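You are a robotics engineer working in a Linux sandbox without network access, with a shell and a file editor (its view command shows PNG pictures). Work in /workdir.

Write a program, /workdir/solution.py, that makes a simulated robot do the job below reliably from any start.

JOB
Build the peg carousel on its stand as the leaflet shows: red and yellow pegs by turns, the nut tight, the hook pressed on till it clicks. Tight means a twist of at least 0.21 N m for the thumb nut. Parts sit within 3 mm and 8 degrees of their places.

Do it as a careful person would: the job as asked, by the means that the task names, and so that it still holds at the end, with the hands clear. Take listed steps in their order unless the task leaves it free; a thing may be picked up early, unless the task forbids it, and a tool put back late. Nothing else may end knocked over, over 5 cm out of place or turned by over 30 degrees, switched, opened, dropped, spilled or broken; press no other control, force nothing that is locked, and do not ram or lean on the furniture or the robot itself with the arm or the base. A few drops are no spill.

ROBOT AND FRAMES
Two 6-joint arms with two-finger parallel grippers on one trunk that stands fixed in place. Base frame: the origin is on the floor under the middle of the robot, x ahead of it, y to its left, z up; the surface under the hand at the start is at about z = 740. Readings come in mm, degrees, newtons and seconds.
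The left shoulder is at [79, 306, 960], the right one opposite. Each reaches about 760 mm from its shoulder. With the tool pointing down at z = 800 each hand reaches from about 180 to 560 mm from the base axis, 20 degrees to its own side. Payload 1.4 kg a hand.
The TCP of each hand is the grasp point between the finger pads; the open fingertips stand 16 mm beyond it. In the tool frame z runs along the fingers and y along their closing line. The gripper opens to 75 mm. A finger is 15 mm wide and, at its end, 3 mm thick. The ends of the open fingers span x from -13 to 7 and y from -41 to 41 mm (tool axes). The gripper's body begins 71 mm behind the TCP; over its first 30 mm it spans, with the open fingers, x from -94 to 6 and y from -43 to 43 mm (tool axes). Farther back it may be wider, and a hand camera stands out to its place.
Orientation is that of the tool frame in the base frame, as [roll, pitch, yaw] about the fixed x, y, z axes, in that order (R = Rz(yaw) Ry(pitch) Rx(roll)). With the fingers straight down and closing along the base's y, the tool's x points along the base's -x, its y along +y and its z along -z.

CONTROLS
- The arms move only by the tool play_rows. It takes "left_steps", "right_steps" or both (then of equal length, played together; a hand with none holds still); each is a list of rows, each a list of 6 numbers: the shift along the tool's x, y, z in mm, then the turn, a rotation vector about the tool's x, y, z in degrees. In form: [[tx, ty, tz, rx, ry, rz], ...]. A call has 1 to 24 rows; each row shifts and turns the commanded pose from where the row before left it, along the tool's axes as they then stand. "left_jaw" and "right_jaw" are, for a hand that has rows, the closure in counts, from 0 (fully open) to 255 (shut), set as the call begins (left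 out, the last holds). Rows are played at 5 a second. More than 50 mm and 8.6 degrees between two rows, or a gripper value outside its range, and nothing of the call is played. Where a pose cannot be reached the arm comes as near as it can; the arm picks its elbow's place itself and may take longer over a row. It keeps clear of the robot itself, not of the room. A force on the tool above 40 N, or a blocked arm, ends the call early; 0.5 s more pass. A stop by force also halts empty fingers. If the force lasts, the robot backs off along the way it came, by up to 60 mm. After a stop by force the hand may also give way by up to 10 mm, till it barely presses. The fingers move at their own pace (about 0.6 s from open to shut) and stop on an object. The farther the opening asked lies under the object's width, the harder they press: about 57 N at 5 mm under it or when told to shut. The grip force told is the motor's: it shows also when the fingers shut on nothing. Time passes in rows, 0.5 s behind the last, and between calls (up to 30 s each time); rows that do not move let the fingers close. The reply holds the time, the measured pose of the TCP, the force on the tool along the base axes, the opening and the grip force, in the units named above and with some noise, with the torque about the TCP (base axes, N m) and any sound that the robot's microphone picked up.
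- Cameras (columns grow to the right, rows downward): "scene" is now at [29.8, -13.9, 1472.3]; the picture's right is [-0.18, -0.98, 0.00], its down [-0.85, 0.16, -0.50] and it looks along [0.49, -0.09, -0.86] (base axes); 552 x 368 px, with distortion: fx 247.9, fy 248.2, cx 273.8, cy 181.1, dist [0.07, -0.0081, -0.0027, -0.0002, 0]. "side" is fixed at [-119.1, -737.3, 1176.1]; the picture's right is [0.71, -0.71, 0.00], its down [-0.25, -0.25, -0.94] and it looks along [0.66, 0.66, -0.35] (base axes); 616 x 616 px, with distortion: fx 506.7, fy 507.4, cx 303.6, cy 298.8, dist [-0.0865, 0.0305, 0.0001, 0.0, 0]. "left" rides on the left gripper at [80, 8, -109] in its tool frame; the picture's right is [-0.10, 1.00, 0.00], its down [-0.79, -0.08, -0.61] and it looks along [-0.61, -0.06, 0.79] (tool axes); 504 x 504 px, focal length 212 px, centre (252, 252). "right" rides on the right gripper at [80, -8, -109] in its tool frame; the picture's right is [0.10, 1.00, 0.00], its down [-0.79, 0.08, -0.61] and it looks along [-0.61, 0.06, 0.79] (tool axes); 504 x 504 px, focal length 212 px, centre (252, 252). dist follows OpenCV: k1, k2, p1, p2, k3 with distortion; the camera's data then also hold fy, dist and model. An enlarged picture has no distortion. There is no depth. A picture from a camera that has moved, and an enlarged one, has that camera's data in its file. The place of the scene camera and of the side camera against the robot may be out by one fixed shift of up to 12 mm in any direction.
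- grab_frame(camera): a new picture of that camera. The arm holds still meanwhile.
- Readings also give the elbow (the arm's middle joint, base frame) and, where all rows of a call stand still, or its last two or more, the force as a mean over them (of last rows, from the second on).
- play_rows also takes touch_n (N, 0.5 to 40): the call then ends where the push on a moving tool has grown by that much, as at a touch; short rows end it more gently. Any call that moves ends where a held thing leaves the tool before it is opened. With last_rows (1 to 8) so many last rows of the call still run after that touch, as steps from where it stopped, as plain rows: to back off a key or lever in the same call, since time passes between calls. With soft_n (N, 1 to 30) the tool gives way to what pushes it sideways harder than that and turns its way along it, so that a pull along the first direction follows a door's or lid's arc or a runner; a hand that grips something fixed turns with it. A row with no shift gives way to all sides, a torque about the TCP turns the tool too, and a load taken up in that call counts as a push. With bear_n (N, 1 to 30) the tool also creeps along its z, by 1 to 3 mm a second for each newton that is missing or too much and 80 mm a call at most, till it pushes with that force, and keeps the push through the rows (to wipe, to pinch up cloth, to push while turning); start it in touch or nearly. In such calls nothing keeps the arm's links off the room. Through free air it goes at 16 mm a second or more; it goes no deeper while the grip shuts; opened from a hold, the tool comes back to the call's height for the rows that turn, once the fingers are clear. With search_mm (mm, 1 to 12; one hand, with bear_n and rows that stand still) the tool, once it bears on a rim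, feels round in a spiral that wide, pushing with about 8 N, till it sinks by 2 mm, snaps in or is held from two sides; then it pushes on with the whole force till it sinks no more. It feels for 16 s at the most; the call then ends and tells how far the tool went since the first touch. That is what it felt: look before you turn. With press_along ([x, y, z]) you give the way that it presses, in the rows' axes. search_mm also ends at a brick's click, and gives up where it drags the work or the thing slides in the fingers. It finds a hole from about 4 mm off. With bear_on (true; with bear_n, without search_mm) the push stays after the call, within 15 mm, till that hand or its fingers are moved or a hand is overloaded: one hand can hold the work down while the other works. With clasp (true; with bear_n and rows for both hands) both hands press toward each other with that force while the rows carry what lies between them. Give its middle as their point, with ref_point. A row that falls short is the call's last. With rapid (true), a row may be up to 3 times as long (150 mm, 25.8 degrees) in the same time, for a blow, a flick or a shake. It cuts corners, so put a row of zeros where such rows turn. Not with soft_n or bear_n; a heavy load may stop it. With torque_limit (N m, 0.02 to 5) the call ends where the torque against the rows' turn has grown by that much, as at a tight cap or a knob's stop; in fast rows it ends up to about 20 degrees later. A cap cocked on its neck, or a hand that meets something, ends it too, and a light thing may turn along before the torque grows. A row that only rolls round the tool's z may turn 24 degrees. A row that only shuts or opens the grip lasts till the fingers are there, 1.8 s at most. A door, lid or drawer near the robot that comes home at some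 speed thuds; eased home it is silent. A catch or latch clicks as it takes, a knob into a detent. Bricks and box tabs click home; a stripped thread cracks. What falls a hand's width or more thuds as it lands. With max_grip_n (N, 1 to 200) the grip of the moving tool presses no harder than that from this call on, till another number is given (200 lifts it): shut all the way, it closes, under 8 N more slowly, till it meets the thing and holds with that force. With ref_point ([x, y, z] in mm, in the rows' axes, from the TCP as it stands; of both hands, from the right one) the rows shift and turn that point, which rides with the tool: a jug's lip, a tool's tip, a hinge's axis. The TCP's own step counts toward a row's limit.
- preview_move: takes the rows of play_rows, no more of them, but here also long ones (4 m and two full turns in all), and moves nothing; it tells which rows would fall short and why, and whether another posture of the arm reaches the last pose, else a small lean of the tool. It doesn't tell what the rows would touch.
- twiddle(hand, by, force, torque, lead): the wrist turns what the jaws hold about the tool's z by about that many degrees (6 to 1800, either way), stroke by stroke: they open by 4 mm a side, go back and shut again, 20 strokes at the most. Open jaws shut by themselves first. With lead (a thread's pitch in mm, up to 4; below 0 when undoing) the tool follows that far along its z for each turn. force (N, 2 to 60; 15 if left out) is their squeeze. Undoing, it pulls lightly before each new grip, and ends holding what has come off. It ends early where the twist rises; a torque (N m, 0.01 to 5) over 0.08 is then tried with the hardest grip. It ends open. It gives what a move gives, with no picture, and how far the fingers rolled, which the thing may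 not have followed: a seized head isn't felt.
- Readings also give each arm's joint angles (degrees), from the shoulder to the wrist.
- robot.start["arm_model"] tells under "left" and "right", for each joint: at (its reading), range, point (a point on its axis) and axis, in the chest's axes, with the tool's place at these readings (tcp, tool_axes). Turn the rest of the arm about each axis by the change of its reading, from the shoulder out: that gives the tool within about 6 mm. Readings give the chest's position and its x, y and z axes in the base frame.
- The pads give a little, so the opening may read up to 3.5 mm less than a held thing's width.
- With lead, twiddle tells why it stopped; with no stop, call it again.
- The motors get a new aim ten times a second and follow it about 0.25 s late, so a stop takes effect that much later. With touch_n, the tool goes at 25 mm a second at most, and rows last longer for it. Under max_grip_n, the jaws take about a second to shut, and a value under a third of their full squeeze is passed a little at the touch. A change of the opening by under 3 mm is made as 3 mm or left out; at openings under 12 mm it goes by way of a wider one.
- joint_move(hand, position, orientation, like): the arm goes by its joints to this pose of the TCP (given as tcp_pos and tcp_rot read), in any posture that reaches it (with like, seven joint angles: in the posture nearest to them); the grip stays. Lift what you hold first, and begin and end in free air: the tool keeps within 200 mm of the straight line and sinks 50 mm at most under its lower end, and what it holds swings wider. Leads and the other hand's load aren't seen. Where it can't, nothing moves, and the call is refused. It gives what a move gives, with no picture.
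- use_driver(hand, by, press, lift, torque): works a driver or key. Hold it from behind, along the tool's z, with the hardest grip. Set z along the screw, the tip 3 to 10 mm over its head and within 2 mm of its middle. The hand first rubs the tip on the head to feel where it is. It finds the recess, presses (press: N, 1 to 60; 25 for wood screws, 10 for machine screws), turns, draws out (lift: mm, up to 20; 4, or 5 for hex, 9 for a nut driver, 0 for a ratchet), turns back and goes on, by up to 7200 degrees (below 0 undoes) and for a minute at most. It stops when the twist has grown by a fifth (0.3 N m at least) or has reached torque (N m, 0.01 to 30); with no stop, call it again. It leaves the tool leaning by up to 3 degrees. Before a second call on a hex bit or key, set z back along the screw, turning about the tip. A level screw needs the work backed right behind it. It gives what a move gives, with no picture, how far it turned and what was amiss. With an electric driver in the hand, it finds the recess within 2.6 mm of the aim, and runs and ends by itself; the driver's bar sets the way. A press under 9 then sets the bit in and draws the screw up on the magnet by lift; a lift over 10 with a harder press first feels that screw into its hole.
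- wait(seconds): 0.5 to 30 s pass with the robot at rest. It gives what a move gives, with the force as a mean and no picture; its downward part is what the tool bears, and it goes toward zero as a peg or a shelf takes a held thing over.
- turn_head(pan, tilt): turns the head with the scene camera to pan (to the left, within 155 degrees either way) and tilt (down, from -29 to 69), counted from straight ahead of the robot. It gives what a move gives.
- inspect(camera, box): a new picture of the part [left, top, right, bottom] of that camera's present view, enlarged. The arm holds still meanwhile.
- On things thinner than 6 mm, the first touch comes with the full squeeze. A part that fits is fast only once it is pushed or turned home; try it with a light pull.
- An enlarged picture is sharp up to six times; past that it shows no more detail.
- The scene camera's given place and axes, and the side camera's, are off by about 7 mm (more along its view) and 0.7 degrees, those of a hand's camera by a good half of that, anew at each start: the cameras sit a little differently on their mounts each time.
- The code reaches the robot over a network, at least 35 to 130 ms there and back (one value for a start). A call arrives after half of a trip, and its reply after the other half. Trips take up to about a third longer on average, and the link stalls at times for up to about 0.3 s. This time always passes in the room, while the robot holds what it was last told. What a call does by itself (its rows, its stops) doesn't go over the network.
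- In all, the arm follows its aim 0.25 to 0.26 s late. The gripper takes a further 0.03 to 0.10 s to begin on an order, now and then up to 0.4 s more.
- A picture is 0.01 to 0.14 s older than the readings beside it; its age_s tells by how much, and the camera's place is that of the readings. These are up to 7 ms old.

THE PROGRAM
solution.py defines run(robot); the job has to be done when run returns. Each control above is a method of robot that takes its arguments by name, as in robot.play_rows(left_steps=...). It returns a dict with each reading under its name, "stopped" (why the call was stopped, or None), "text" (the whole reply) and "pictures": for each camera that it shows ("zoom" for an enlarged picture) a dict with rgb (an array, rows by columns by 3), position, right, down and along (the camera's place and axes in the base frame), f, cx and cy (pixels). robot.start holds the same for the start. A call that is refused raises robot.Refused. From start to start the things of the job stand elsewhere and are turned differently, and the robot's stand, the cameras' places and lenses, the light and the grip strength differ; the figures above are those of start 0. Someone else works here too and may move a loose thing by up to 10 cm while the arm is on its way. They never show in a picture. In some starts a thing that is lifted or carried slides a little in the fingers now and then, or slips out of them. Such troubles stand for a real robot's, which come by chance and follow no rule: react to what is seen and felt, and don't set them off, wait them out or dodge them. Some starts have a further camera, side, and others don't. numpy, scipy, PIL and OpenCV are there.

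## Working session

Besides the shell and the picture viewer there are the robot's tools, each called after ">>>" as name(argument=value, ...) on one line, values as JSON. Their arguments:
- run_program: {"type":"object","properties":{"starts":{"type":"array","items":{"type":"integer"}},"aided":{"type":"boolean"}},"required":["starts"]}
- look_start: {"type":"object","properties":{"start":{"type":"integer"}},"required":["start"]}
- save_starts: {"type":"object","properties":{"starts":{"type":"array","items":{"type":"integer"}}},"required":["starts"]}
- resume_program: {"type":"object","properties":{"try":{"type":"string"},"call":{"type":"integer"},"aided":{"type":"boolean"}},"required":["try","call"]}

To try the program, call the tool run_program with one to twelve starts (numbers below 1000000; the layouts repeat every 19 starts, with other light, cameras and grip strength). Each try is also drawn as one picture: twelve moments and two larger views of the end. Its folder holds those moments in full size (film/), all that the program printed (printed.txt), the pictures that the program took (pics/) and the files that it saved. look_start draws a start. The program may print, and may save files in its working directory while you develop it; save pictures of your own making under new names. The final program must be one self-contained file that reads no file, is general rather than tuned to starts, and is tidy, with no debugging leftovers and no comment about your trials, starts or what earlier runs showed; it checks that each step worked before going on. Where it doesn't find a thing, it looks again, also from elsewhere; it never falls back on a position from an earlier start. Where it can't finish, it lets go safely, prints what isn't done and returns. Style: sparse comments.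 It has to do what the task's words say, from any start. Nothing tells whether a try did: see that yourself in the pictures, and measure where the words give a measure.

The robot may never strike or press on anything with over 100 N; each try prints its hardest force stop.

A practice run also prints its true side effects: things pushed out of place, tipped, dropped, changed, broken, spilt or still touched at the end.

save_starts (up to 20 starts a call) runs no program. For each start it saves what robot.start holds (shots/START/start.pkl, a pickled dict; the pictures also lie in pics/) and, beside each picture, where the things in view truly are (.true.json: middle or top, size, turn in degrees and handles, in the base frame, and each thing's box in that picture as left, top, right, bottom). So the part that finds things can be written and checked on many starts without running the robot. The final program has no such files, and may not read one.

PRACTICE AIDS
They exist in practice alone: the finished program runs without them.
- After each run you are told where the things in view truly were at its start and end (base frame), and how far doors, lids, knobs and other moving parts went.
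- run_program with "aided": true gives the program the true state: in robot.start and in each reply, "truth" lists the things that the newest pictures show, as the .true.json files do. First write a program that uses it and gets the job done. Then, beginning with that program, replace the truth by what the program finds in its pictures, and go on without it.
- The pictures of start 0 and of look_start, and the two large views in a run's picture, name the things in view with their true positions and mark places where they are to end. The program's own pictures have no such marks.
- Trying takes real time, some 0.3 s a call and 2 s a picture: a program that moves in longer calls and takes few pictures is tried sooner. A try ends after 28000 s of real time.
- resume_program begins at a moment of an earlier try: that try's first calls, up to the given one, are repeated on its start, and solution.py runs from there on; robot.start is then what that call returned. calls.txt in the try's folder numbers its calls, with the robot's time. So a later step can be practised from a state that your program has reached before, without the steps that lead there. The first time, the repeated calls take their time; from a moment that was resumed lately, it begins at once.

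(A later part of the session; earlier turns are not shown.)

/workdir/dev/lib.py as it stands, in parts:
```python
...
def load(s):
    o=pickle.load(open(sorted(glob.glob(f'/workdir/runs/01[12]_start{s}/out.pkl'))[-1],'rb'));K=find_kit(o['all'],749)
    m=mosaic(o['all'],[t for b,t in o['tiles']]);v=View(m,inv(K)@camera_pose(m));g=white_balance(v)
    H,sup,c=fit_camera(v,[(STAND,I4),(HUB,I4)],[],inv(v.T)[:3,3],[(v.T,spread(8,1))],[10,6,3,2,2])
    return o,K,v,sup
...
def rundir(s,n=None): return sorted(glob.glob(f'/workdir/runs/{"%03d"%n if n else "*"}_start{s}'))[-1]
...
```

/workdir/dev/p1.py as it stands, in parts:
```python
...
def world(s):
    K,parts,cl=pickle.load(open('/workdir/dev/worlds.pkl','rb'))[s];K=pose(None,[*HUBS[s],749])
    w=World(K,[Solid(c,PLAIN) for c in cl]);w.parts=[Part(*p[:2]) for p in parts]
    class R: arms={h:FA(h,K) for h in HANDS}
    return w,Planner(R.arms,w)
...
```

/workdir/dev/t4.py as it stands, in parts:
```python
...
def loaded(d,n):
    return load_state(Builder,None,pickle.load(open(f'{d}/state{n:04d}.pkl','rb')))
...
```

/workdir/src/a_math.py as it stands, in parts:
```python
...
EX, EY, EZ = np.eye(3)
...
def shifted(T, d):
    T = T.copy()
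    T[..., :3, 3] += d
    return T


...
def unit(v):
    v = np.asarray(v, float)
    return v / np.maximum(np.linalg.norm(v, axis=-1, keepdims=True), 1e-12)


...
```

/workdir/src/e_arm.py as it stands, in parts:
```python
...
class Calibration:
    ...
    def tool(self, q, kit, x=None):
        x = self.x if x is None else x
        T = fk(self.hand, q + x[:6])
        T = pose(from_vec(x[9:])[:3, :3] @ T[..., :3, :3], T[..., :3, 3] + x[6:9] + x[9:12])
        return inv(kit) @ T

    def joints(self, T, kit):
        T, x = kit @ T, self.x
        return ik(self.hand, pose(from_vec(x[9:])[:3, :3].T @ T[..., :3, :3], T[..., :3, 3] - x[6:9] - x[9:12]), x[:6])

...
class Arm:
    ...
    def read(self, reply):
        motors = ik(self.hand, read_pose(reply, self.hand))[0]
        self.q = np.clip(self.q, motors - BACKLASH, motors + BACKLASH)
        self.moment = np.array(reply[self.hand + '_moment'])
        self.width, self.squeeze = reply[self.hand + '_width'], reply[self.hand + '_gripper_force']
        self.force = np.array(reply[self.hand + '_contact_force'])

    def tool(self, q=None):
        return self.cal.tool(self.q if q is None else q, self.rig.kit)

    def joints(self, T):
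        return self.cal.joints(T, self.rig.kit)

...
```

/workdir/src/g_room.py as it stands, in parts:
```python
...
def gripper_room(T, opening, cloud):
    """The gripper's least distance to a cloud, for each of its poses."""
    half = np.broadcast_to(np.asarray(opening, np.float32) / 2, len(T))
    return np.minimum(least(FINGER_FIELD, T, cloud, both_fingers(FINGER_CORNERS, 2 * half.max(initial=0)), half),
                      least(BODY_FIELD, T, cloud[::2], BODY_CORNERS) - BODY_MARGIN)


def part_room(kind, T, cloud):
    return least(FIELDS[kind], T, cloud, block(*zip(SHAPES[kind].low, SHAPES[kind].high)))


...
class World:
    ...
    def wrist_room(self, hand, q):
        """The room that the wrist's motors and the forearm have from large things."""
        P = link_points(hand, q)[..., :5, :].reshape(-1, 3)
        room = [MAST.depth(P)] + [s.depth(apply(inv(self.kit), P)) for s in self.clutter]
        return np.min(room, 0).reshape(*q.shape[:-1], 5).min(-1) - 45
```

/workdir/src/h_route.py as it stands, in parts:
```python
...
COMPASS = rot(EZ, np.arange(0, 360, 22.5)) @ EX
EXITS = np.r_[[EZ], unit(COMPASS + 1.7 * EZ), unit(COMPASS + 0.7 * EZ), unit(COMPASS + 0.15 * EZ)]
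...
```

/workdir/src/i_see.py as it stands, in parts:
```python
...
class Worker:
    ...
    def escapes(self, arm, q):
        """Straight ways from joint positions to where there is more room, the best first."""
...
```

View /workdir/pics/m.png

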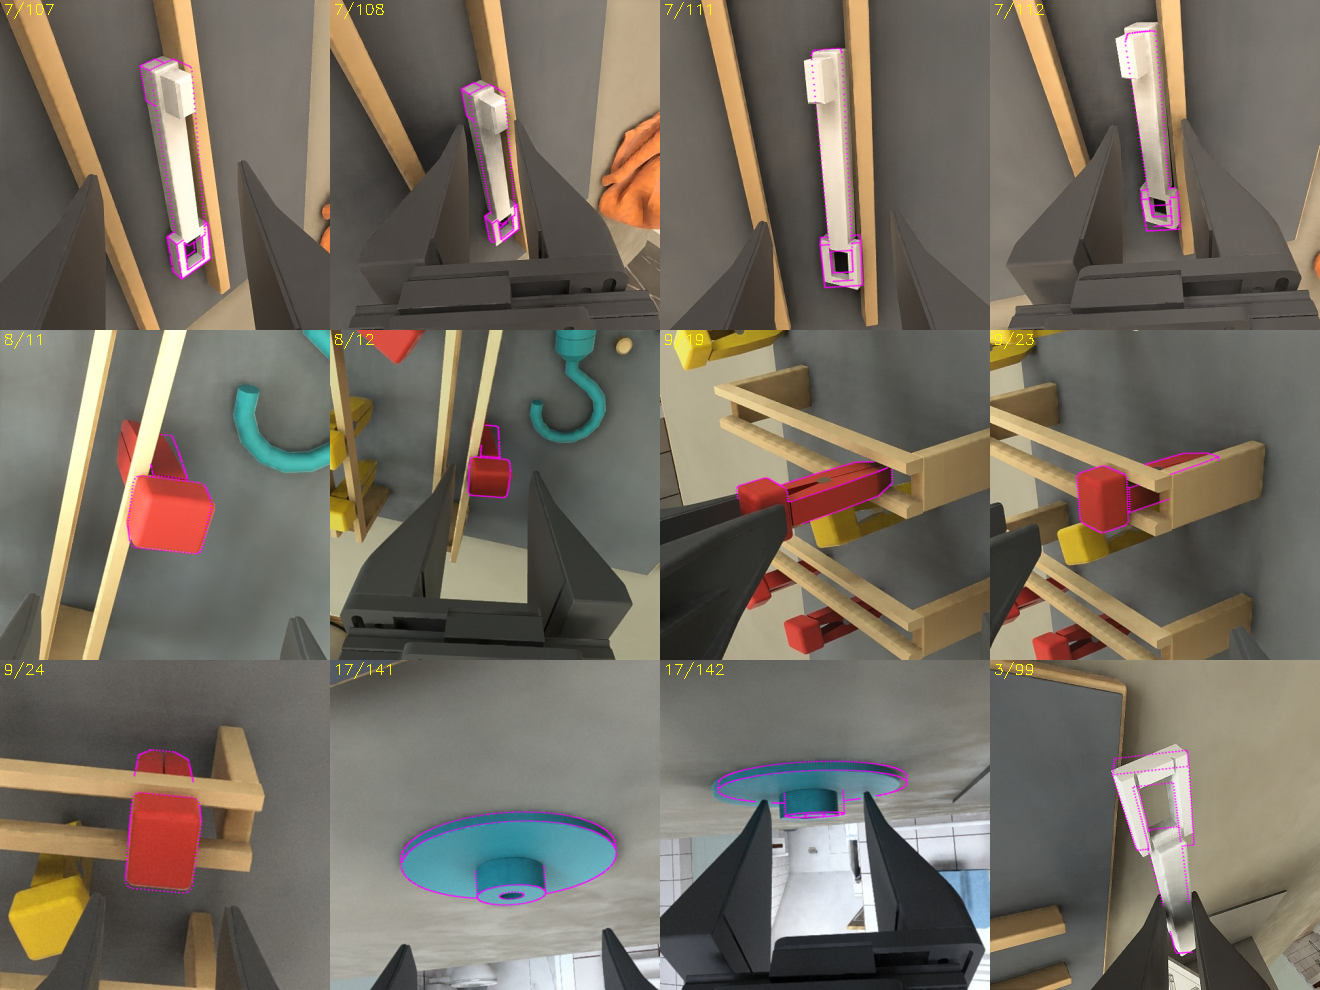

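```bash
cd /workdir; export OMP_NUM_THREADS=1; cat dev/t4.py | head -30; cat > /tmp/t.py <<'E'
exec(open('/workdir/dev/t4.py').read().split("if __name__")[0])
w=loaded(rundir('11'),1350);a=w.arms['right'];print(a.q,a.tool(),a.load(),w.room(a,a.q[None]))
T,steps=a.tool(),np.arange(0,99,7.0)
ways=np.r_[[EZ,-T[:3,2]],EXITS[::4],unit(COMPASS-0.2*EZ)[::4]]
paths,margin=a.joints(shifted(np.tile(T,(len(ways),len(steps),1,1)),ways[:,None]*steps[:,None]))
room=w.room(a,paths.reshape(-1,6)).reshape(margin.shape)
for v,r,m in zip(ways,room,margin): print(v,r.round(),m.min().round())
print([len(p) for p in w.escapes(a,a.q)])
cloud=w.world.cloud();X=a.load()[None];print(gripper_room(T[None],a.width,cloud),part_room('yellow',X,cloud),w.world.wrist_room('right',a.q[None]))
E
python3 /tmp/t.py
```

```text
exec(open('/workdir/dev/lib.py').read())
_n=note
exec(open('/workdir/dev/xp.py').read().replace("Rig.call = _counted",""))
def note(*a,**k): print(*a)
def loaded(d,n):
    return load_state(Builder,None,pickle.load(open(f'{d}/state{n:04d}.pkl','rb')))
if __name__=='__main__':
  w=loaded(rundir(1,24),int(sys.argv[1]))
  part=[p for p in w.world.parts if p.place][-1]
  for arm in w.arms.values():
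    points=apply(part.T,SKINS[part.shape][::20])
    rays = POSTS @ arm.mount[:3, :3] @ GAZE
    n = np.repeat(np.flatnonzero((rays[:, 2] < -0.22) & (rays[:, 2] > -0.75)), 3)
    rays, distance = rays[n], np.resize([280.0, 360, 450], len(n))
    eyes = points.mean(0) - rays * distance[:, None]
    q, margin = arm.joints(pose(POSTS[n], eyes - POSTS[n] @ arm.mount[:3, 3]))
    links = link_points(arm.hand, q)[:, 2:]
    a=margin>6;b=a&((links[..., 0] > 230) | (np.abs(links[..., 1]) > 280)).all(1)
    print(arm.hand,arm.q,len(n),a.sum(),b.sum())
    Q=q[b];T=arm.tool(Q);other=w.other(arm)
    cloud=np.r_[w.world.cloud(),gripper_cloud(other.tool(),other.width)]
    apart = np.linalg.norm(link_points(arm.hand, Q)[:, :, None] - link_points(other.hand, other.q), axis=-1).min((1, 2))
    for name,r in dict(g=gripper_room(T, arm.width, cloud), f=floor_room(T, arm.width), w=w.world.wrist_room(arm.hand, Q), a=(apart - 120) / 2).items(): print('  ',name,(r>19).sum(),np.percentile(r,[10,50,90]) if len(r) else '')
[ 54.1   30.93 129.54  18.25  31.22 -86.29] [[   0.64   -0.64    0.42 -171.35]
 [  -0.54   -0.77   -0.35 -182.89]
 [   0.54   -0.01   -0.84   35.71]
 [   0.      0.      0.      1.  ]] [[   0.04   -0.65   -0.76 -158.77]
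 [  -0.03   -0.76    0.65 -193.43]
 [  -1.     -0.01   -0.05   24.62]
 [   0.      0.      0.      1.  ]] [10.5]
[0. 0. 1.] [10.  6. -1. -4. -4. -3.  4. 11. 33. 33. 33. 39. 46. 53. 60.] 30.0
[-0.42  0.35  0.84] [10.  7.  1. -4. -3. -1.  2.  8.  9. 14. 13.  8.  7.  6.  4.] 30.0
[0. 0. 1.] [10.  6. -1. -4. -4. -3.  4. 11. 33. 33. 33. 39. 46. 53. 60.] 30.0
[0.19 0.47 0.86] [10.  7.  1. -4. -4. -4. -2.  4. 10. 45. 47. 48. 49. 51. 52.] 30.0
[-0.47  0.19  0.86] [10.  7.  1. -4. -3. -0.  4.  9. 10. 10. 13.  9.  9.  3. -3.] 30.0
[-0.19 -0.47  0.86] [10.  7.  1. -4. -4. -4. -0.  6. 12. 21. 22. 28. 34. 40. 46.] 23.0
[ 0.47 -0.19  0.86] [10.  7.  1. -4. -4. -4. -3.  2.  8. 14. 66. 70. 73. 76. 79.] 20.0
[0.31 0.76 0.57] [10.  4. -0. -4. -4. -4. -4. -2.  3.  9. 14. 57. 60. 61. 62.] 30.0
[-0.76  0.31  0.57] [ 10.   9.   5.   3.   3.   6.   1.  -4.  -7.  -3.  -8. -12. -12. -15. -16.] 30.0
[-0.31 -0.76  0.57] [10.  9.  5.  1. -2. -4. -2. -1.  1.  4.  7.  9.  9. 13. 10.] 13.0
[ 0.76 -0.31  0.57] [10.  8.  5.  1. -3. -6. -6. -5. -6. -4.  0.  4.  9. 14. 20.] 14.0
[0.38 0.91 0.15] [10.  4. -2. -4. -4. -4. -0.  6. 12. 25. 23. 19. 15. 10.  6.] 30.0
[-0.91  0.38  0.15] [ 10.  12.  11.   7.   4.  -3.  -6. -12. -19. -25. -29. -33. -35. -39. -36.] 30.0
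[-0.38 -0.91  0.15] [10. 12. 11. 10.  9.  8.  8.  7.  7.  5.  5.  4.  2. -1. -4.] 6.0
[ 0.91 -0.38  0.15] [10.  8.  4. -2. -4. -3. -3. -3. -4. -4. -4. -5. -5. -5. -6.] 11.0
[ 0.98  0.   -0.2 ] [10.  6.  2. -2. -5. -5. -5. -6. -4. -5. -6. -6. -6. -5. -7.] 16.0
[ 0.    0.98 -0.2 ] [10.  6.  0. -4. -4. -4. -2.  3.  4.  3.  2.  0. -1. -2. -4.] 30.0
[-0.98  0.   -0.2 ] [ 10.  14.  11.   3.  -4.  -8. -16. -23. -27. -34. -38. -43. -50. -57. -59.] 23.0
[-0.   -0.98 -0.2 ] [10. 14. 13. 11. 10.  9.  7.  6.  4.  3.  2.  0. -1. -2. -4.] 10.0
[2, 2]
[14.46] [10.5] [33.46]
```

```bash
cd /workdir; for s in 0 3 4 6 9 11 12 17 8 10 13; do awk -v s=$s '$3=="look" && $6<=0.52 && $9>100 {print s, $0}' runs/029_start$s/out.txt; done | cut -c1-140; echo; for s in 0 3 4 6 9 11 12 17 8 10 13; do awk -v s=$s '$3=="anchor" && $4<=0.55 {print s, $0}' runs/029_start$s/out.txt; done | cut -c1-190 | head; echo; for s in 0 3 4 6 9 11 12 17 8 10 13; do awk -v s=$s '$3=="held" && $4!="back" {split($5,a,"'"'"'"); if (a[2]<0.55) print s, $0}' runs/029_start$s/out.txt; done | cut -c1-150; grep -h "grip width 21.7" runs/029*/out.txt; grep -n "def fit_camera" -A28 src/d_vision.py; grep -n "^class View" -A75 src/d_vision.py
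```

```text
0 325 544s anchor 0.55 [-0.3   0.   -0.01  0.01 -0.   -0.22] ('0.68 1.0', array([-1.65, -0.12, -0.99])) ('0.39 0.9', array([-0.05,  0.39, -0.28])) 
0 347 576s anchor 0.55 [-0.3   0.07 -0.01  0.01 -0.   -0.29] ('0.68 1.0', array([-1.26,  0.11, -1.28])) ('0.41 1.0', array([0.77, 0.19, 0.02])) 
0 734 1129s anchor 0.35 [0. 0. 0. 0. 0. 0.] ('0.40 1.0', array([-0.39,  0.45,  1.03])) ('0.25 0.5', array([-0.57, -0.15, -0.55])) 
6 374 613s anchor 0.49 [ 0.4   0.26 -0.   -0.    0.   -0.06] ('0.56 1.0', array([ 0.41, -0.66, -0.01])) ('0.42 1.0', array([-0.02,  0.41,  0.11])) 
6 391 631s anchor 0.46 [ 0.12  0.02  0.   -0.    0.   -0.24] ('0.57 1.0', array([0.11, 0.04, 0.07])) ('0.35 1.0', array([-0.51,  0.54, -0.08])) 
6 394 636s anchor 0.51 [ 0.03 -0.02 -0.   -0.    0.    0.02] ('0.61 1.0', array([ 0.06, -0.16, -0.01])) ('0.41 1.0', array([ 0.23, -0.03,  0.05])) 
9 491 827s anchor 0.53 [-0.57 -0.16  0.    0.02 -0.02 -0.09] ('0.58 1.0', array([-0.16, -0.33,  0.55])) ('0.48 0.9', array([-0.34,  0.2 , -0.44])) 
11 389 618s anchor 0.55 [-0.02 -0.14 -0.   -0.   -0.    0.09] ('0.49 1.0', array([ 0.28, -1.02, -0.15])) ('0.60 1.0', array([-0.15, -0.16, -0.22])) 
11 403 631s anchor 0.43 [-0.01 -0.23  0.01  0.    0.    0.49] ('0.48 0.8', array([ 0.07, -0.53,  0.2 ])) ('0.39 1.0', array([-0.23,  0.42,  0.02])) 
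12 503 866s anchor 0.47 [-0.37 -0.08  0.    0.01  0.   -0.16] ('0.47 1.0', array([-0.57, -1.5 ,  0.35])) ('0.46 1.0', array([-0.  ,  0.52, -0.6 ])) 

0 347 576s held arm ['0.54', '0.57', '0.43'] [-2.14 -0.36 -1.93 -1.23 -2.43 -0.5 ] 0.67 1.0 0.41 1.0  [v107] [v108]
0 361 592s held arm ['0.52', '0.55', '0.49'] [-1.69 -0.19 -1.81 -0.09 -2.25  0.51] 0.61 1.0 0.43 1.0  [v111] [v112]
0 377 610s held arm ['0.54', '0.55', '0.46'] [-0.85 -0.66 -2.26 -0.75 -1.49  0.61] 0.62 1.0 0.47 1.0  [v115] [v116]
0 426 687s held arm ['0.47', '0.43', '0.51', '0.43'] [-0.81  7.35  1.97 27.83  1.6   2.79] 0.47 1.0  [v129]
0 430 698s held arm ['0.46', '0.46', '0.41'] [-0.17  0.12 -0.06 -0.14  0.32 -0.05] 0.46 1.0  [v131]
0 561 891s held arm ['0.21', '0.27', '0.39', '0.25'] [  2.83  -9.26   4.79 -53.37   0.    31.55] 0.39 1.0  [v168]
0 563 891s held arm ['0.24', '0.25', '0.25', '0.29'] [  2.83  -9.26   4.79 -53.37   0.    31.55] 0.25 1.0  [v170]
0 590 932s held arm ['0.23', '0.22', '0.27', '0.37'] [  0.6    4.77   1.03  24.16   0.   -14.15] 0.23 1.0  [v175]
0 592 932s held arm ['0.26', '0.22', '0.31', '0.32'] [  0.6    4.77   1.03  24.16   0.   -14.15] 0.26 1.0  [v177]
3 313 479s held arm ['0.52', '0.34', '0.52', '0.50'] [ -0.07  -5.87   0.68 -25.92   1.24  11.08] 0.52 1.0  [v099]
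3 315 487s held arm ['0.51', '0.52', '0.52'] [ 0.42  0.07 -0.3  -0.26  0.13 -0.02] 0.51 1.0  [v100]
3 322 500s held arm ['0.38', '0.39', '0.41'] [ 0.28 -0.09 -0.38 -0.1  -0.16  0.06] 0.25 1.0 0.50 1.0  [v103] [v104]
3 327 518s held arm ['0.54', '0.55', '0.52'] [ 0.24 -0.04 -0.28  0.19  0.07 -0.15] 0.54 1.0  [v106]
4 168 310s held arm ['0.48', '0.48', '0.30'] [-0.48 -0.12 -0.12 -0.01 -1.14  0.2 ] 0.48 1.0  [v052]
4 175 320s held arm ['0.46', '0.47', '0.37'] [ 1.43  0.07  0.68  0.16  1.45 -0.25] 0.43 1.0 0.55 0.3  [v055] [v056]
6 352 578s held arm ['0.43', '0.46', '0.42'] [-0.18 -0.07  0.53 -0.3  -0.27 -0.12] 0.43 1.0  [v106]
9 395 683s held arm ['0.36', '0.24', '0.42', '0.39'] [-0.42  6.61  1.6  27.08  0.    7.11] 0.36 1.0  [v127]
9 398 686s held arm ['0.41', '0.27', '0.42', '0.47'] [-0.42  6.61  1.6  27.08 -0.    7.11] 0.41 1.0  [v129]
11 110 210s held arm ['0.48', '0.50', '0.40'] [-0.17 -0.1  -0.11  0.06 -0.47  0.12] 0.48 1.0  [v033]
12 72 148s held arm ['0.54', '0.55', '0.36'] [-0.31 -0.16  0.66 -0.18  1.13  0.2 ] 0.54 1.0  [v020]
12 308 554s held arm ['0.29', '0.31', '0.42', '0.35'] [  1.96 -10.67   4.82 -48.18  -0.    19.56] 0.42 1.0  [v099]
12 312 563s held arm ['0.37', '0.51', '0.41'] [-15.58   2.77 -11.81   2.55  15.17   2.18] 0.51 1.0  [v101]
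12 323 591s held arm ['0.48', '0.49', '0.46'] [-0.08  0.03  0.12  0.05 -0.05 -0.01] 0.48 1.0  [v105]
17 1000 1600s held red ['0.39', '0.63'] [-1.98 -1.18  7.71 -2.03  1.42 -1.73] 0.63 1.0  [v300]
8 238 416s held arm ['0.50', '0.54', '0.38'] [-0.83 -0.14 -0.01 -0.17 -1.06  0.12] 0.55 1.0 0.45 1.0  [v065] [v066]
8 245 425s held arm ['0.48', '0.52', '0.44'] [-2.43  0.32 -1.6   0.67 -1.79  0.08] 0.69 1.0 0.26 1.0  [v067] [v068]
8 253 437s held arm ['0.47', '0.46', '0.45'] [-0.13  0.16 -0.37  0.19 -1.02 -0.27] 0.30 1.0 0.65 1.0  [v071] [v072]
8 256 444s held arm ['0.54', '0.50', '0.35'] [-3.48  0.26 -1.66  0.78 -1.29  0.39] 0.68 1.0 0.41 1.0  [v073] [v074]
8 268 459s held arm ['0.53', '0.49', '0.37'] [-2.3   0.23 -1.15  0.21 -1.93  0.15] 0.64 1.0 0.42 1.0  [v077] [v078]
8 378 636s held arm ['0.25', '0.82'] [  6.03   0.49  -2.63   0.61 -25.5    0.71] 0.82 1.0  [v112]
8 446 754s held arm ['0.21', '0.31', '0.36', '0.35'] [  2.86   9.6    5.01  53.85  -0.   -30.73] 0.31 1.0  [v132]
8 448 754s held arm ['0.22', '0.16', '0.33', '0.40'] [  0.63  -5.11   1.11 -24.32   0.    13.88] 0.33 1.0  [v134]
8 1082 1740s held yellow ['0.54', '0.55'] [-0.05  0.11  0.18  0.07 -0.11  0.08] 0.54 1.0  [v304]
10 94 212s held arm ['0.54', '0.78'] [ 9.02  0.31 -8.87  0.55 -1.61  0.32] 0.78 1.0  [v027]
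10 657 1117s held hook ['0.41', '0.44'] [ 0. -0.  0.  0.  0.  0.] 0.41 1.0  [v190]
13 263 463s held arm ['0.47', '0.50', '0.43'] [-1.28  0.32  1.4   0.08  0.92 -0.69] 0.47 1.0  [v090]
13 994 1564s held red ['0.50', '0.98'] [  5.79   0.05   7.98   0.91 -11.07  -0.26] 0.98 1.0  [v299]
775 1245s grip width 21.7 of 21.0 [ 0.55 -0.86 -0.57  0.08 -0.02 -0.38] 
265:def fit_camera(view, bodies, others, point, priors, reaches):
266-    """Fit a view's camera pose to bodies of known pose. Returns its information matrix and the edge support."""
267-    for reach in reaches:
268-        found = [(Matches(view, s, T, visible_edges(view, s, T, [b for b in bodies if b[0] is not s] + list(others),
269-                                                    700 if s is STAND else 250), reach), T) for s, T in bodies]
270-        view.T, H = solve_pose(lambda X: [(m, inv(X) @ T, X, -1) for m, T in found],
271-                               view.T, point, priors, scales_for(reach), 3.0)
272-    tally = sum(m.tally(inv(view.T) @ T) for m, T in found)
273-    return H, tally[1] / max(tally[0], 1), tally[0]
274-
275-
276-def silhouette(view, shape, T, origin=(0, 0), size=None, scale=1.0):
277-    """The shape's mask in a window of the view."""
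278-    mask = np.zeros(size or (view.h, view.w), np.uint8)
279-    M = inv(view.T) @ T
280-    for s in shape.solids:
281-        C = apply(M, s.points)
282-        if C[:, 2].min() > 5:
283-            uv = (view.project(C) + 0.5 - origin) * scale - 0.5
284-            cv2.fillConvexPoly(mask, cv2.convexHull(np.round(np.clip(uv, -4000, 4000) * 8).astype(np.int32)), 1, shift=3)
285-    return mask
286-
287-
288-def masked(view, bodies):
289-    return sum((silhouette(view, *body) for body in bodies), np.zeros((view.h, view.w), np.uint8)) > 0
14:class View:
15-    """A picture without distortion, with its camera's pose T in the kit frame.
16-
17-    blind are the bodies that ride with the camera, in its frame, others those of the other hand, and things the rest."""
18-
19-    def __init__(self, picture, T, gains=(1, 1, 1), blind=(), others=(), things=()):
20-        self.rgb, self.f, self.T = picture['rgb'], picture['f'], T
21-        self.blind, self.others, self.things = list(blind), list(others), list(things)
22-        self.c = np.array([picture['cx'], picture['cy']]) - 0.5
23-        self.h, self.w = self.rgb.shape[:2]
24-        self.image = cv2.GaussianBlur(self.rgb.astype(np.float32), (0, 0), 0.7)
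25-        self.balance(gains)
26-
27-    def balance(self, gains):
28-        self.gains, self.maps = np.asarray(gains, np.float32), {}
29-
30-    def project(self, C):
31-        return self.f * C[..., :2] / np.maximum(C[..., 2:], 1.0) + self.c
32-
33-    def pixel(self, P):
34-        return self.project(apply(inv(self.T), P))
35-
36-    def inside(self, uv, margin=3):
37-        return (uv > margin).all(-1) & (uv[..., 0] < self.w - 1 - margin) & (uv[..., 1] < self.h - 1 - margin)
38-
39-    def ray(self, uv):
40-        d = (np.asarray(uv, float) - self.c) / self.f
41-        return np.concatenate([d, np.ones(d.shape[:-1] + (1,))], -1) @ self.T[:3, :3].T
42-
43-    def on_plane(self, uv, z):
44-        d = self.ray(uv)
45-        return self.T[:3, 3] + d * ((z - self.T[2, 3]) / np.minimum(d[..., 2:], -1e-3))
46-
47-    def mat_colours(self):
48-        """The colours at a grid of places on the mat that nothing known hides."""
49-        P = np.array([[x, y, 0] for x in np.linspace(*MAT_X, 42)[2:-2] for y in np.linspace(*MAT_Y, 90)[2:-2]])
50-        C = apply(inv(self.T), P)
51-        C = C[(C[:, 2] > 30) & self.inside(self.project(C))]
52-        C = C[~self.blocked(C)]
53-        u, v = np.round(self.project(C)).astype(int).T
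54-        colours = self.image[v, u][~masked(self, self.others + self.things)[v, u]]
55-        return colours[np.ptp(colours * self.gains, axis=1) < 0.27 * colours.max(1)]
56-
57-    def blocked(self, C):
58-        """Which points (camera frame) the things that ride with the camera hide."""
59-        hidden = np.zeros(len(C), bool)
60-        for shape, M in self.blind:
61-            Mi = inv(M)
62-            hidden |= shape.hides(apply(Mi, C), Mi[:3, 3], 1.5)
63-        return hidden
64-
65-    def share(self, colour):
66-        """How much each pixel looks like a material, from 0 to 1."""
67-        if 'hsv' not in self.maps:
68-            clipped = ramp(self.image.min(2, keepdims=True), 215, 250)
69-            hsv = cv2.cvtColor(self.image * (self.gains + (1 - self.gains) * clipped), cv2.COLOR_RGB2HSV)
70-            mat = self.mat_colours()
71-            level = np.percentile(mat.mean(1), 45) if len(mat) > 12 else 115.0
72-            self.maps['hsv'] = hsv[..., 0], hsv[..., 1], hsv[..., 2], level
73-        if colour not in self.maps:
74-            h, s, v, level = self.maps['hsv']
75-            neutral = ramp(s, 0.24, 0.14)
76-            self.maps[colour] = {
77-                TEAL: lambda: ramp(np.abs(h - 182), 38, 26) * ramp(s, 0.2, 0.42),
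78-                RED: lambda: ramp(np.abs(wrap(h)), 17, 11) * ramp(s, 0.3, 0.5),
79-                YELLOW: lambda: ramp(h, 38, 43) * ramp(h + 50 * s, 65, 72) * ramp(h, 80, 70) * ramp(s, 0.19, 0.26),
80-                WOOD: lambda: ramp(h, 14, 22) * ramp(h + 50 * s, 72, 65) * ramp(s + ramp(v, 190, 225) * 0.1, 0.2, 0.3),
81-                WHITE: lambda: ramp(s - ramp(v, 1.6 * level, 2 * level) * 0.03, 0.135, 0.085)
82-                * ramp(v, min(1.15 * level, 200), min(1.45 * level, 230)),
83-                BLACK: lambda: ramp(s, 0.45, 0.3) * (0.75 * ramp(v / level, 0.92, 0.68) + 0.25 * ramp(v / level, 0.5, 0.38)),
84-                DARK: lambda: ramp(s, 0.45, 0.3) * ramp(v, 1.1 * level, 0.8 * level),
85-                MAT: lambda: neutral * ramp(v, 1.5 * level, 1.25 * level),
86-                PLAIN: lambda: np.ones_like(v),
87-            }[colour]().astype(np.float32)
88-        return self.maps[colour]
89-
```

```bash
cd /workdir; wc src/*.py; ls dev runs | head -100
```

```text
   177    874   6002 src/a_math.py
   125    779   6168 src/b_solid.py
    89    604   4362 src/c_model.py
   289   1896  14074 src/d_vision.py
   203   1230  10035 src/e_arm.py
   295   1902  14861 src/f_find.py
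   139    780   6528 src/g_room.py
   129   1024   6770 src/h_plan.py
   388   2800  22417 src/h_route.py
   448   3013  24770 src/i_see.py
   227   1381  12255 src/j_skill.py
   223   1551  12861 src/k_fasten.py
   177    938   8321 src/l_job.py
    11     30    317 src/m_run.py
  2920  18802 149741 total
dev:
b_solid_old.py
bp.py
c.py
c2.py
ctx.sh
e1.py
e2.py
e_body.py
e_ik.py
ends.py
exp1.py
exp10.py
exp11.py
exp12.py
exp2.py
exp3.py
exp4.py
exp5.py
exp6.py
exp7.py
exp8.py
exp9.py
f1.py
f2.py
full.py
g1.pkl
g1.py
g2.py
g3.pkl
g3.py
g4.py
g5.py
g6.py
geo.py
k0.py
lib.py
loc_006_start0.pkl
loc_006_start1.pkl
loc_006_start4.pkl
mk.sh
mont.py
p1.py
p2.py
p3.py
p4.py
p5.py
p6.py
plot.py
rt.py
s1.py
s2.py
s3.py
s4.py
s5.py
src_022
src_024
src_026
src_v1
sub.py
t1.py
t2.py
t3.py
t4.py
t5.py
t6.py
tr.py
v.py
v2.py
worlds.pkl
x_search.py
x_sync.py
xp.py
yaws.py

runs:
002_start0
003_start0
004_start1
005_start0
005_start1
006_start0
006_start1
006_start4
007_start0
007_start1
008_start0
009_start0
010_start17
011_start0
011_start1
011_start10
011_start11
011_start2
011_start3
011_start4
011_start5
011_start6
011_start7
011_start8
```

```bash
cd /workdir; cat src/j_skill.py
```

```text
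# ---------------------------------------------------------------- taking parts up and putting them down

GRIP_FORCE, DRAG_FORCE = 40, 4.0
UPTURN = turned(STILL, rot(EX, 180), SHAPES['arm'].solids[0].centre)


def centred(grip, planned):
    """A grip as the closing fingers leave it: square to them and in their middle."""
    R = swing(grip[:3, 1], planned[:3, 1]) @ grip[:3, :3]
    return pose(R, grip[:3, 3] + planned[:3, 1] * (planned[:3, 1] @ (planned[:3, 3] - grip[:3, 3])))


def squared(grip):
    """The two grips that may come of closing on an arm's bar across its corners, with their grades."""
    middle, closing = SHAPES['arm'].solids[0].centre, grip[:3, 1]
    return [(turned(grip, swing(closing, axis * np.sign(axis @ closing)), middle), grade)
            for axis, grade in ((EY, SURE), (EZ, INTERIM))]


class Handler(Worker):
    """Takes parts up, passes them on, slides them and puts them down."""

    @contextlib.contextmanager
    def trying(self, arm, T):
        """Plans shun a tool pose at which a step ends in trouble."""
        try:
            yield
        except Trouble:
            self.planner.failed[arm.hand].append(T)
            raise

    def examine(self, arm, part):
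        """Look closely at a loose part."""
        if self.look(arm).lost:
            raise Trouble(f'the {arm.hand} camera does not find the stand')
        view = self.zoom(arm, round_about(apply(part.T, part.shape.corners), 14))
        others, colour = self.world.bodies(part), COLOURS[part.kind]
        alike = [(shape, T) for shape, T in others if (shape.colour == colour).any()]
        weight = evidence(view, colour, masked(view, alike + [(shape, view.T @ T) for shape, T in view.blind]))
        shaded = view.shaded(colour)
        fits = [judged(shaded, part.kind, weight, part.T, others, 1.0 - 0.05 * n, n == 0) for n in range(2)]
        fits += [judged(shaded, part.kind, weight, T, others, 0.9) for T in part.rivals]
        if max(fits, key=lambda fit: fit[0])[2] < 0.78:
            sight = unit(part.centre - self.scene.T[:3, 3])
            fits += [judged(shaded, part.kind, weight, shifted(part.T, way * far), others, 0.85)
                     for way in (sight, *part.T[:3, :3].T) if way is sight or abs(way[2]) < 0.7 for far in (-18, -8, 8, 18)]
            fits += [judged(shaded, part.kind, weight, shifted(part.T, sight * far), others, 0.8, False) for far in (-10, 10)]
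            fits += [judged(shaded, part.kind, weight, T, others, 0.8) for T in guesses(view, part.kind, weight, view.pixel(part.centre))[:6]]
        _, mean, support, T = max(fits, key=lambda fit: fit[0])
        note('examine', part.kind, 'mean %.2f sup %.2f' % (mean, support), np.argmax([f[0] for f in fits]), offset_from(T, part.T, part.shape.centre), view=view, bodies=[(part.shape, T)])  #DBG
        if support + mean < 0.7 or support < (0.4 if part.kind == 'nut' else 0.48):
            raise Trouble(f'a {part.kind} is not where it was')
        part.T = part.lay = nearest_twin(part.kind, T, part.T)
        part.rivals = []

    def between_fingers(self, arm, part):
        """Whether a part still lies as it did, now that the open fingers stand round it."""
        view, others = self.hand_view(arm, [132, 132, 372, 372]), self.world.bodies(part)
        shown, whole = (visible_edges(view, part.shape, part.T, hiding, 9999)[1].sum() for hiding in (others, ()))
        return shown < max(0.5 * whole, 12) or self.refit(part, [view], spread(1.5, 2))

    def approach(self, arm, T, opening):
        """Bring a hand to where it looks at a tool pose, with the other hand out of the way."""
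        self.park(self.other(arm))
        if abs(arm.width - opening) > 5:
            arm.jaw(opening)
        self.travel(arm, arm.joints(backed(T, LOOK_BACK))[0])

    def close_on(self, arm, T, grasps, g, opening):
        """Shut the fingers on a part that is at pose T."""
        if grasps.grade[g] == ROUGH:
            arm.jaw(0, 6)
        arm.jaw(0, GRIP_FORCE)
        note('grip', 'width %.1f of %.1f' % (arm.width, grasps.width[g]), offset_from(arm.tool(), T @ grasps.T[g], ORIGIN))  #DBG
        if not -4.5 - 3 * (grasps.grade[g] == ROUGH) < arm.width - grasps.width[g] < 4 or arm.width < 3:
            arm.jaw(opening)
            arm.line(backed(arm.tool(), LOOK_BACK))
            raise Trouble('the fingers missed a part')
        arm.grip, arm.grade = centred(inv(T) @ arm.tool(), grasps.T[g]), grasps.grade[g]

    def pick(self, part, leg):
        """Take a part up. Returns False if it lies otherwise than the plan had it."""
        arm, grasps, cloud = self.arms[leg.hand], GRASPS[part.kind], self.world.cloud(part)
        grasp, width = grasps.T[leg.g], grasps.width[[leg.g]]
        planned = part.T @ grasp
        with self.trying(arm, planned):
            self.approach(arm, planned, min(width[0] + 34, 75))
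            self.examine(arm, part)
            T = part.T @ grasp
            T = shifted(T, EZ * np.clip(0.8 - floor_room(T[None], width + OPENINGS[0])[0], 0, 2.0))
            far, turn = gap(planned, T)
            (cost,), (opening,) = self.planner.access(T[None], width, cloud)
            lift, = self.planner.lifts(part, T[None], width, cloud)
            if far > 8 or turn > 12 or cost == NEVER or not lift.any() or arm.joints(T)[1] < 0:
                note('replan', '%.1f %.1f' % (far, turn), cost, lift)  #DBG
                self.planner.failed[arm.hand].append(planned)
                return False
            arm.jaw(opening)
            arm.line(backed(T, 30), step=8)
            arm.line(T, step=5)
            off = arm.settle(T, near=(1.0, 1.0, 0.8), lean=1.2, tries=12)
            note('at', '%.1f' % off, offset_from(arm.tool(), T, ORIGIN), arm.force)  #DBG
            if off > 3.2 or not self.between_fingers(arm, part):
                arm.line(backed(arm.tool(), LOOK_BACK), step=8)
                raise Trouble(f'the fingers do not get round a {part.kind}')
            self.close_on(arm, part.T, grasps, leg.g, opening)
            arm.held, part.T = part, None
            part.moves += 1
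            arm.line(shifted(arm.tool(), lift), step=5)
            self.see_held(arm)
            part.lay = shifted(arm.load(), -lift)
        return True

    def see_held(self, arm, views=None):
        """Find how the part sits in the fingers. Returns whether it was seen."""
        part, tool = arm.held, arm.tool()
        if arm.width < 3:
            raise Trouble(f'a {part.kind} slipped out')
        views = views or [self.zoom(arm, round_about(apply(arm.load(), part.shape.corners), 12))]
        doubt = doubt_of([2.5, 1.2, 2.5], [1.5, 5, 1.5], tool)
        if part.kind == 'hook':
            spin = np.r_[ORIGIN, 8 * arm.load()[:3, 2]]
            doubt += np.outer(spin, spin)
        grips = squared(arm.grip) if arm.grade == ROUGH else [(arm.grip, arm.grade)]

        def near(T, scale):
            return self.locate(views, part.shape, T, scale * doubt, lambda _: self.world.bodies())

        fits = [(*near(tool @ inv(grip), 1), grade) for grip, grade in grips]
        support, T, seen, grade = max(fits, key=lambda fit: fit[0])
        if support < 0.58:
            slid = near(T, 8)
            fits.append(slid)  #DBG
            if slid[0] > support + 0.08:
                support, T, seen = slid
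        # From above, an arm that lies on its back looks much like one that doesn't.
        if part.kind == 'arm' and min((met for _, met, shown in seen if shown > 0.3), default=0) < 0.68:
            upturned = near(T @ UPTURN, 3)
            fits.append(upturned)  #DBG
            if upturned[0] > max(support + 0.08, 0.6):
                (support, T, seen), part.lay = upturned, part.lay @ UPTURN
        note('held', part.kind, ['%.2f' % f[0] for f in fits], to_vec(inv(tool) @ T @ arm.grip), *['%.2f %.1f' % f[1:] for f in seen], views=views, bodies=[(part.shape, T)])  #DBG
        if support > 0.4:
            arm.grip, arm.grade = inv(T) @ tool, grade
        return support > 0.4

    def hand_over(self, giver, leg):
        """Pass the held part to the other hand, which is returned."""
        taker, part = self.other(giver), giver.held
        grasps, g = GRASPS[part.kind], leg.detail
        opening = grasps.width[g] + 14
        self.park(taker)
        with self.trying(taker, leg.target @ grasps.T[g]):
            self.travel(giver, giver.joints(leg.target @ giver.grip)[0])
            self.look(giver)
            self.see_held(giver)
            T = giver.load()
            taker.jaw(opening + 20)
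            self.travel(taker, taker.joints(backed(T @ grasps.T[g], LOOK_BACK))[0])
            self.look(taker)
            for back, doubt in ((22, doubt_of(3.5, 3)), (0, doubt_of(2, 2))):
                near = self.zoom(taker, round_about(apply(T, part.shape.corners), 10))
                near.others = []
                support, X, _ = self.locate([near], part.shape, T, doubt, lambda X: gripper_bodies(X @ giver.grip, giver.width))
                note('offer', '%.2f' % support, offset_from(X, T, part.shape.centre), view=near, bodies=[(part.shape, X)] + gripper_bodies(X @ giver.grip, giver.width))  #DBG
                if support < 0.35 or giver.width < 3:
                    taker.line(backed(taker.tool(), 30))
                    raise Trouble('a hand does not see what the other offers')
                T = X
                taker.jaw(opening)
                taker.line(backed(T @ grasps.T[g], back), step=5)
            taker.settle(T @ grasps.T[g], near=(1.2, 1.2, 1.2), lean=1.5, tries=8)
            self.close_on(taker, T, grasps, g, opening)
        giver.jaw(giver.width + 12)
        giver.held, taker.held, part.passed = None, part, True
        giver.line(backed(giver.tool(), LOOK_BACK), step=7)
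        self.park(giver)
        self.see_held(taker)
        return taker

    def release(self, arm, T, place=None):
        part = arm.held
        arm.jaw(arm.width + 9)
        part.T, part.lay, part.place, part.passed, arm.held = T, T, place, False, None
        arm.line(backed(arm.tool(), LOOK_BACK - 10), step=7)

    def put_down(self, arm, target):
        """Lay the held part on the mat."""
        kind = arm.held.kind
        self.park(self.other(arm))
        with self.trying(arm, target @ arm.grip):
            self.travel(arm, arm.joints(shifted(target, EZ * 30) @ arm.grip)[0])
            self.look(arm)
            self.see_held(arm)
            T = shifted(target, EZ * 0.5) @ arm.grip
            arm.line(shifted(T, EZ * max(-floor_room(T[None], arm.width + 9)[0], 0)), step=4)
            self.release(arm, target)
        if not steady(kind, target):
            self.survey()

    def slide(self, part, hand, T, shift):
        """Slide a part with the tips of the shut fingers, which first touch it at pose T."""
        arm, touch, pushing = self.arms[hand], inv(part.T) @ T, part.kind != 'cover'
        run_up = -RUN_UP * unit(shift) if pushing else 3 * EZ
        self.planner.failed[hand].append(T)
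        self.approach(arm, shifted(T, run_up), 40)
        self.examine(arm, part)
        moved = apply(part.T @ touch, TIP * EZ) - apply(T, TIP * EZ)
        if np.linalg.norm(moved) > (3 if pushing else 7):
            return
        # Between fixed things the fingers keep to their planned line.
        T = shifted(T, (moved @ unit(shift)) * unit(shift) if pushing else moved)
        arm.jaw(0, 10)
        arm.line(backed(shifted(T, run_up), 12), step=7)
        arm.line(shifted(T, run_up), step=4)
        arm.settle(shifted(T, run_up), TIP * EZ, near=(1.2, 1.2, 0.8), lean=1.5, tries=4)
        along = np.r_[np.zeros(3), np.linspace(0, 1, int(np.linalg.norm(shift) / 4) + 2)]
        path = arm.joints(shifted(np.array([T] * len(along)), along[:, None] * shift))[0]
        arm.follow([q + arm.lead(q, TIP * EZ, -EZ * DRAG_FORCE * min(n / 3, not pushing)) for n, q in enumerate(path)],
                   free=False, touch_n=15)
        note('slid', offset_from(arm.tool(), shifted(T, shift), TIP * EZ), arm.force)  #DBG
        arm.line(shifted(arm.tool(), -3 * unit(shift) if pushing else 6 * EZ), step=3)
        arm.line(backed(arm.tool(), LOOK_BACK), step=7)
        part.T = part.lay = shifted(part.T, shift)
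        self.survey()
```

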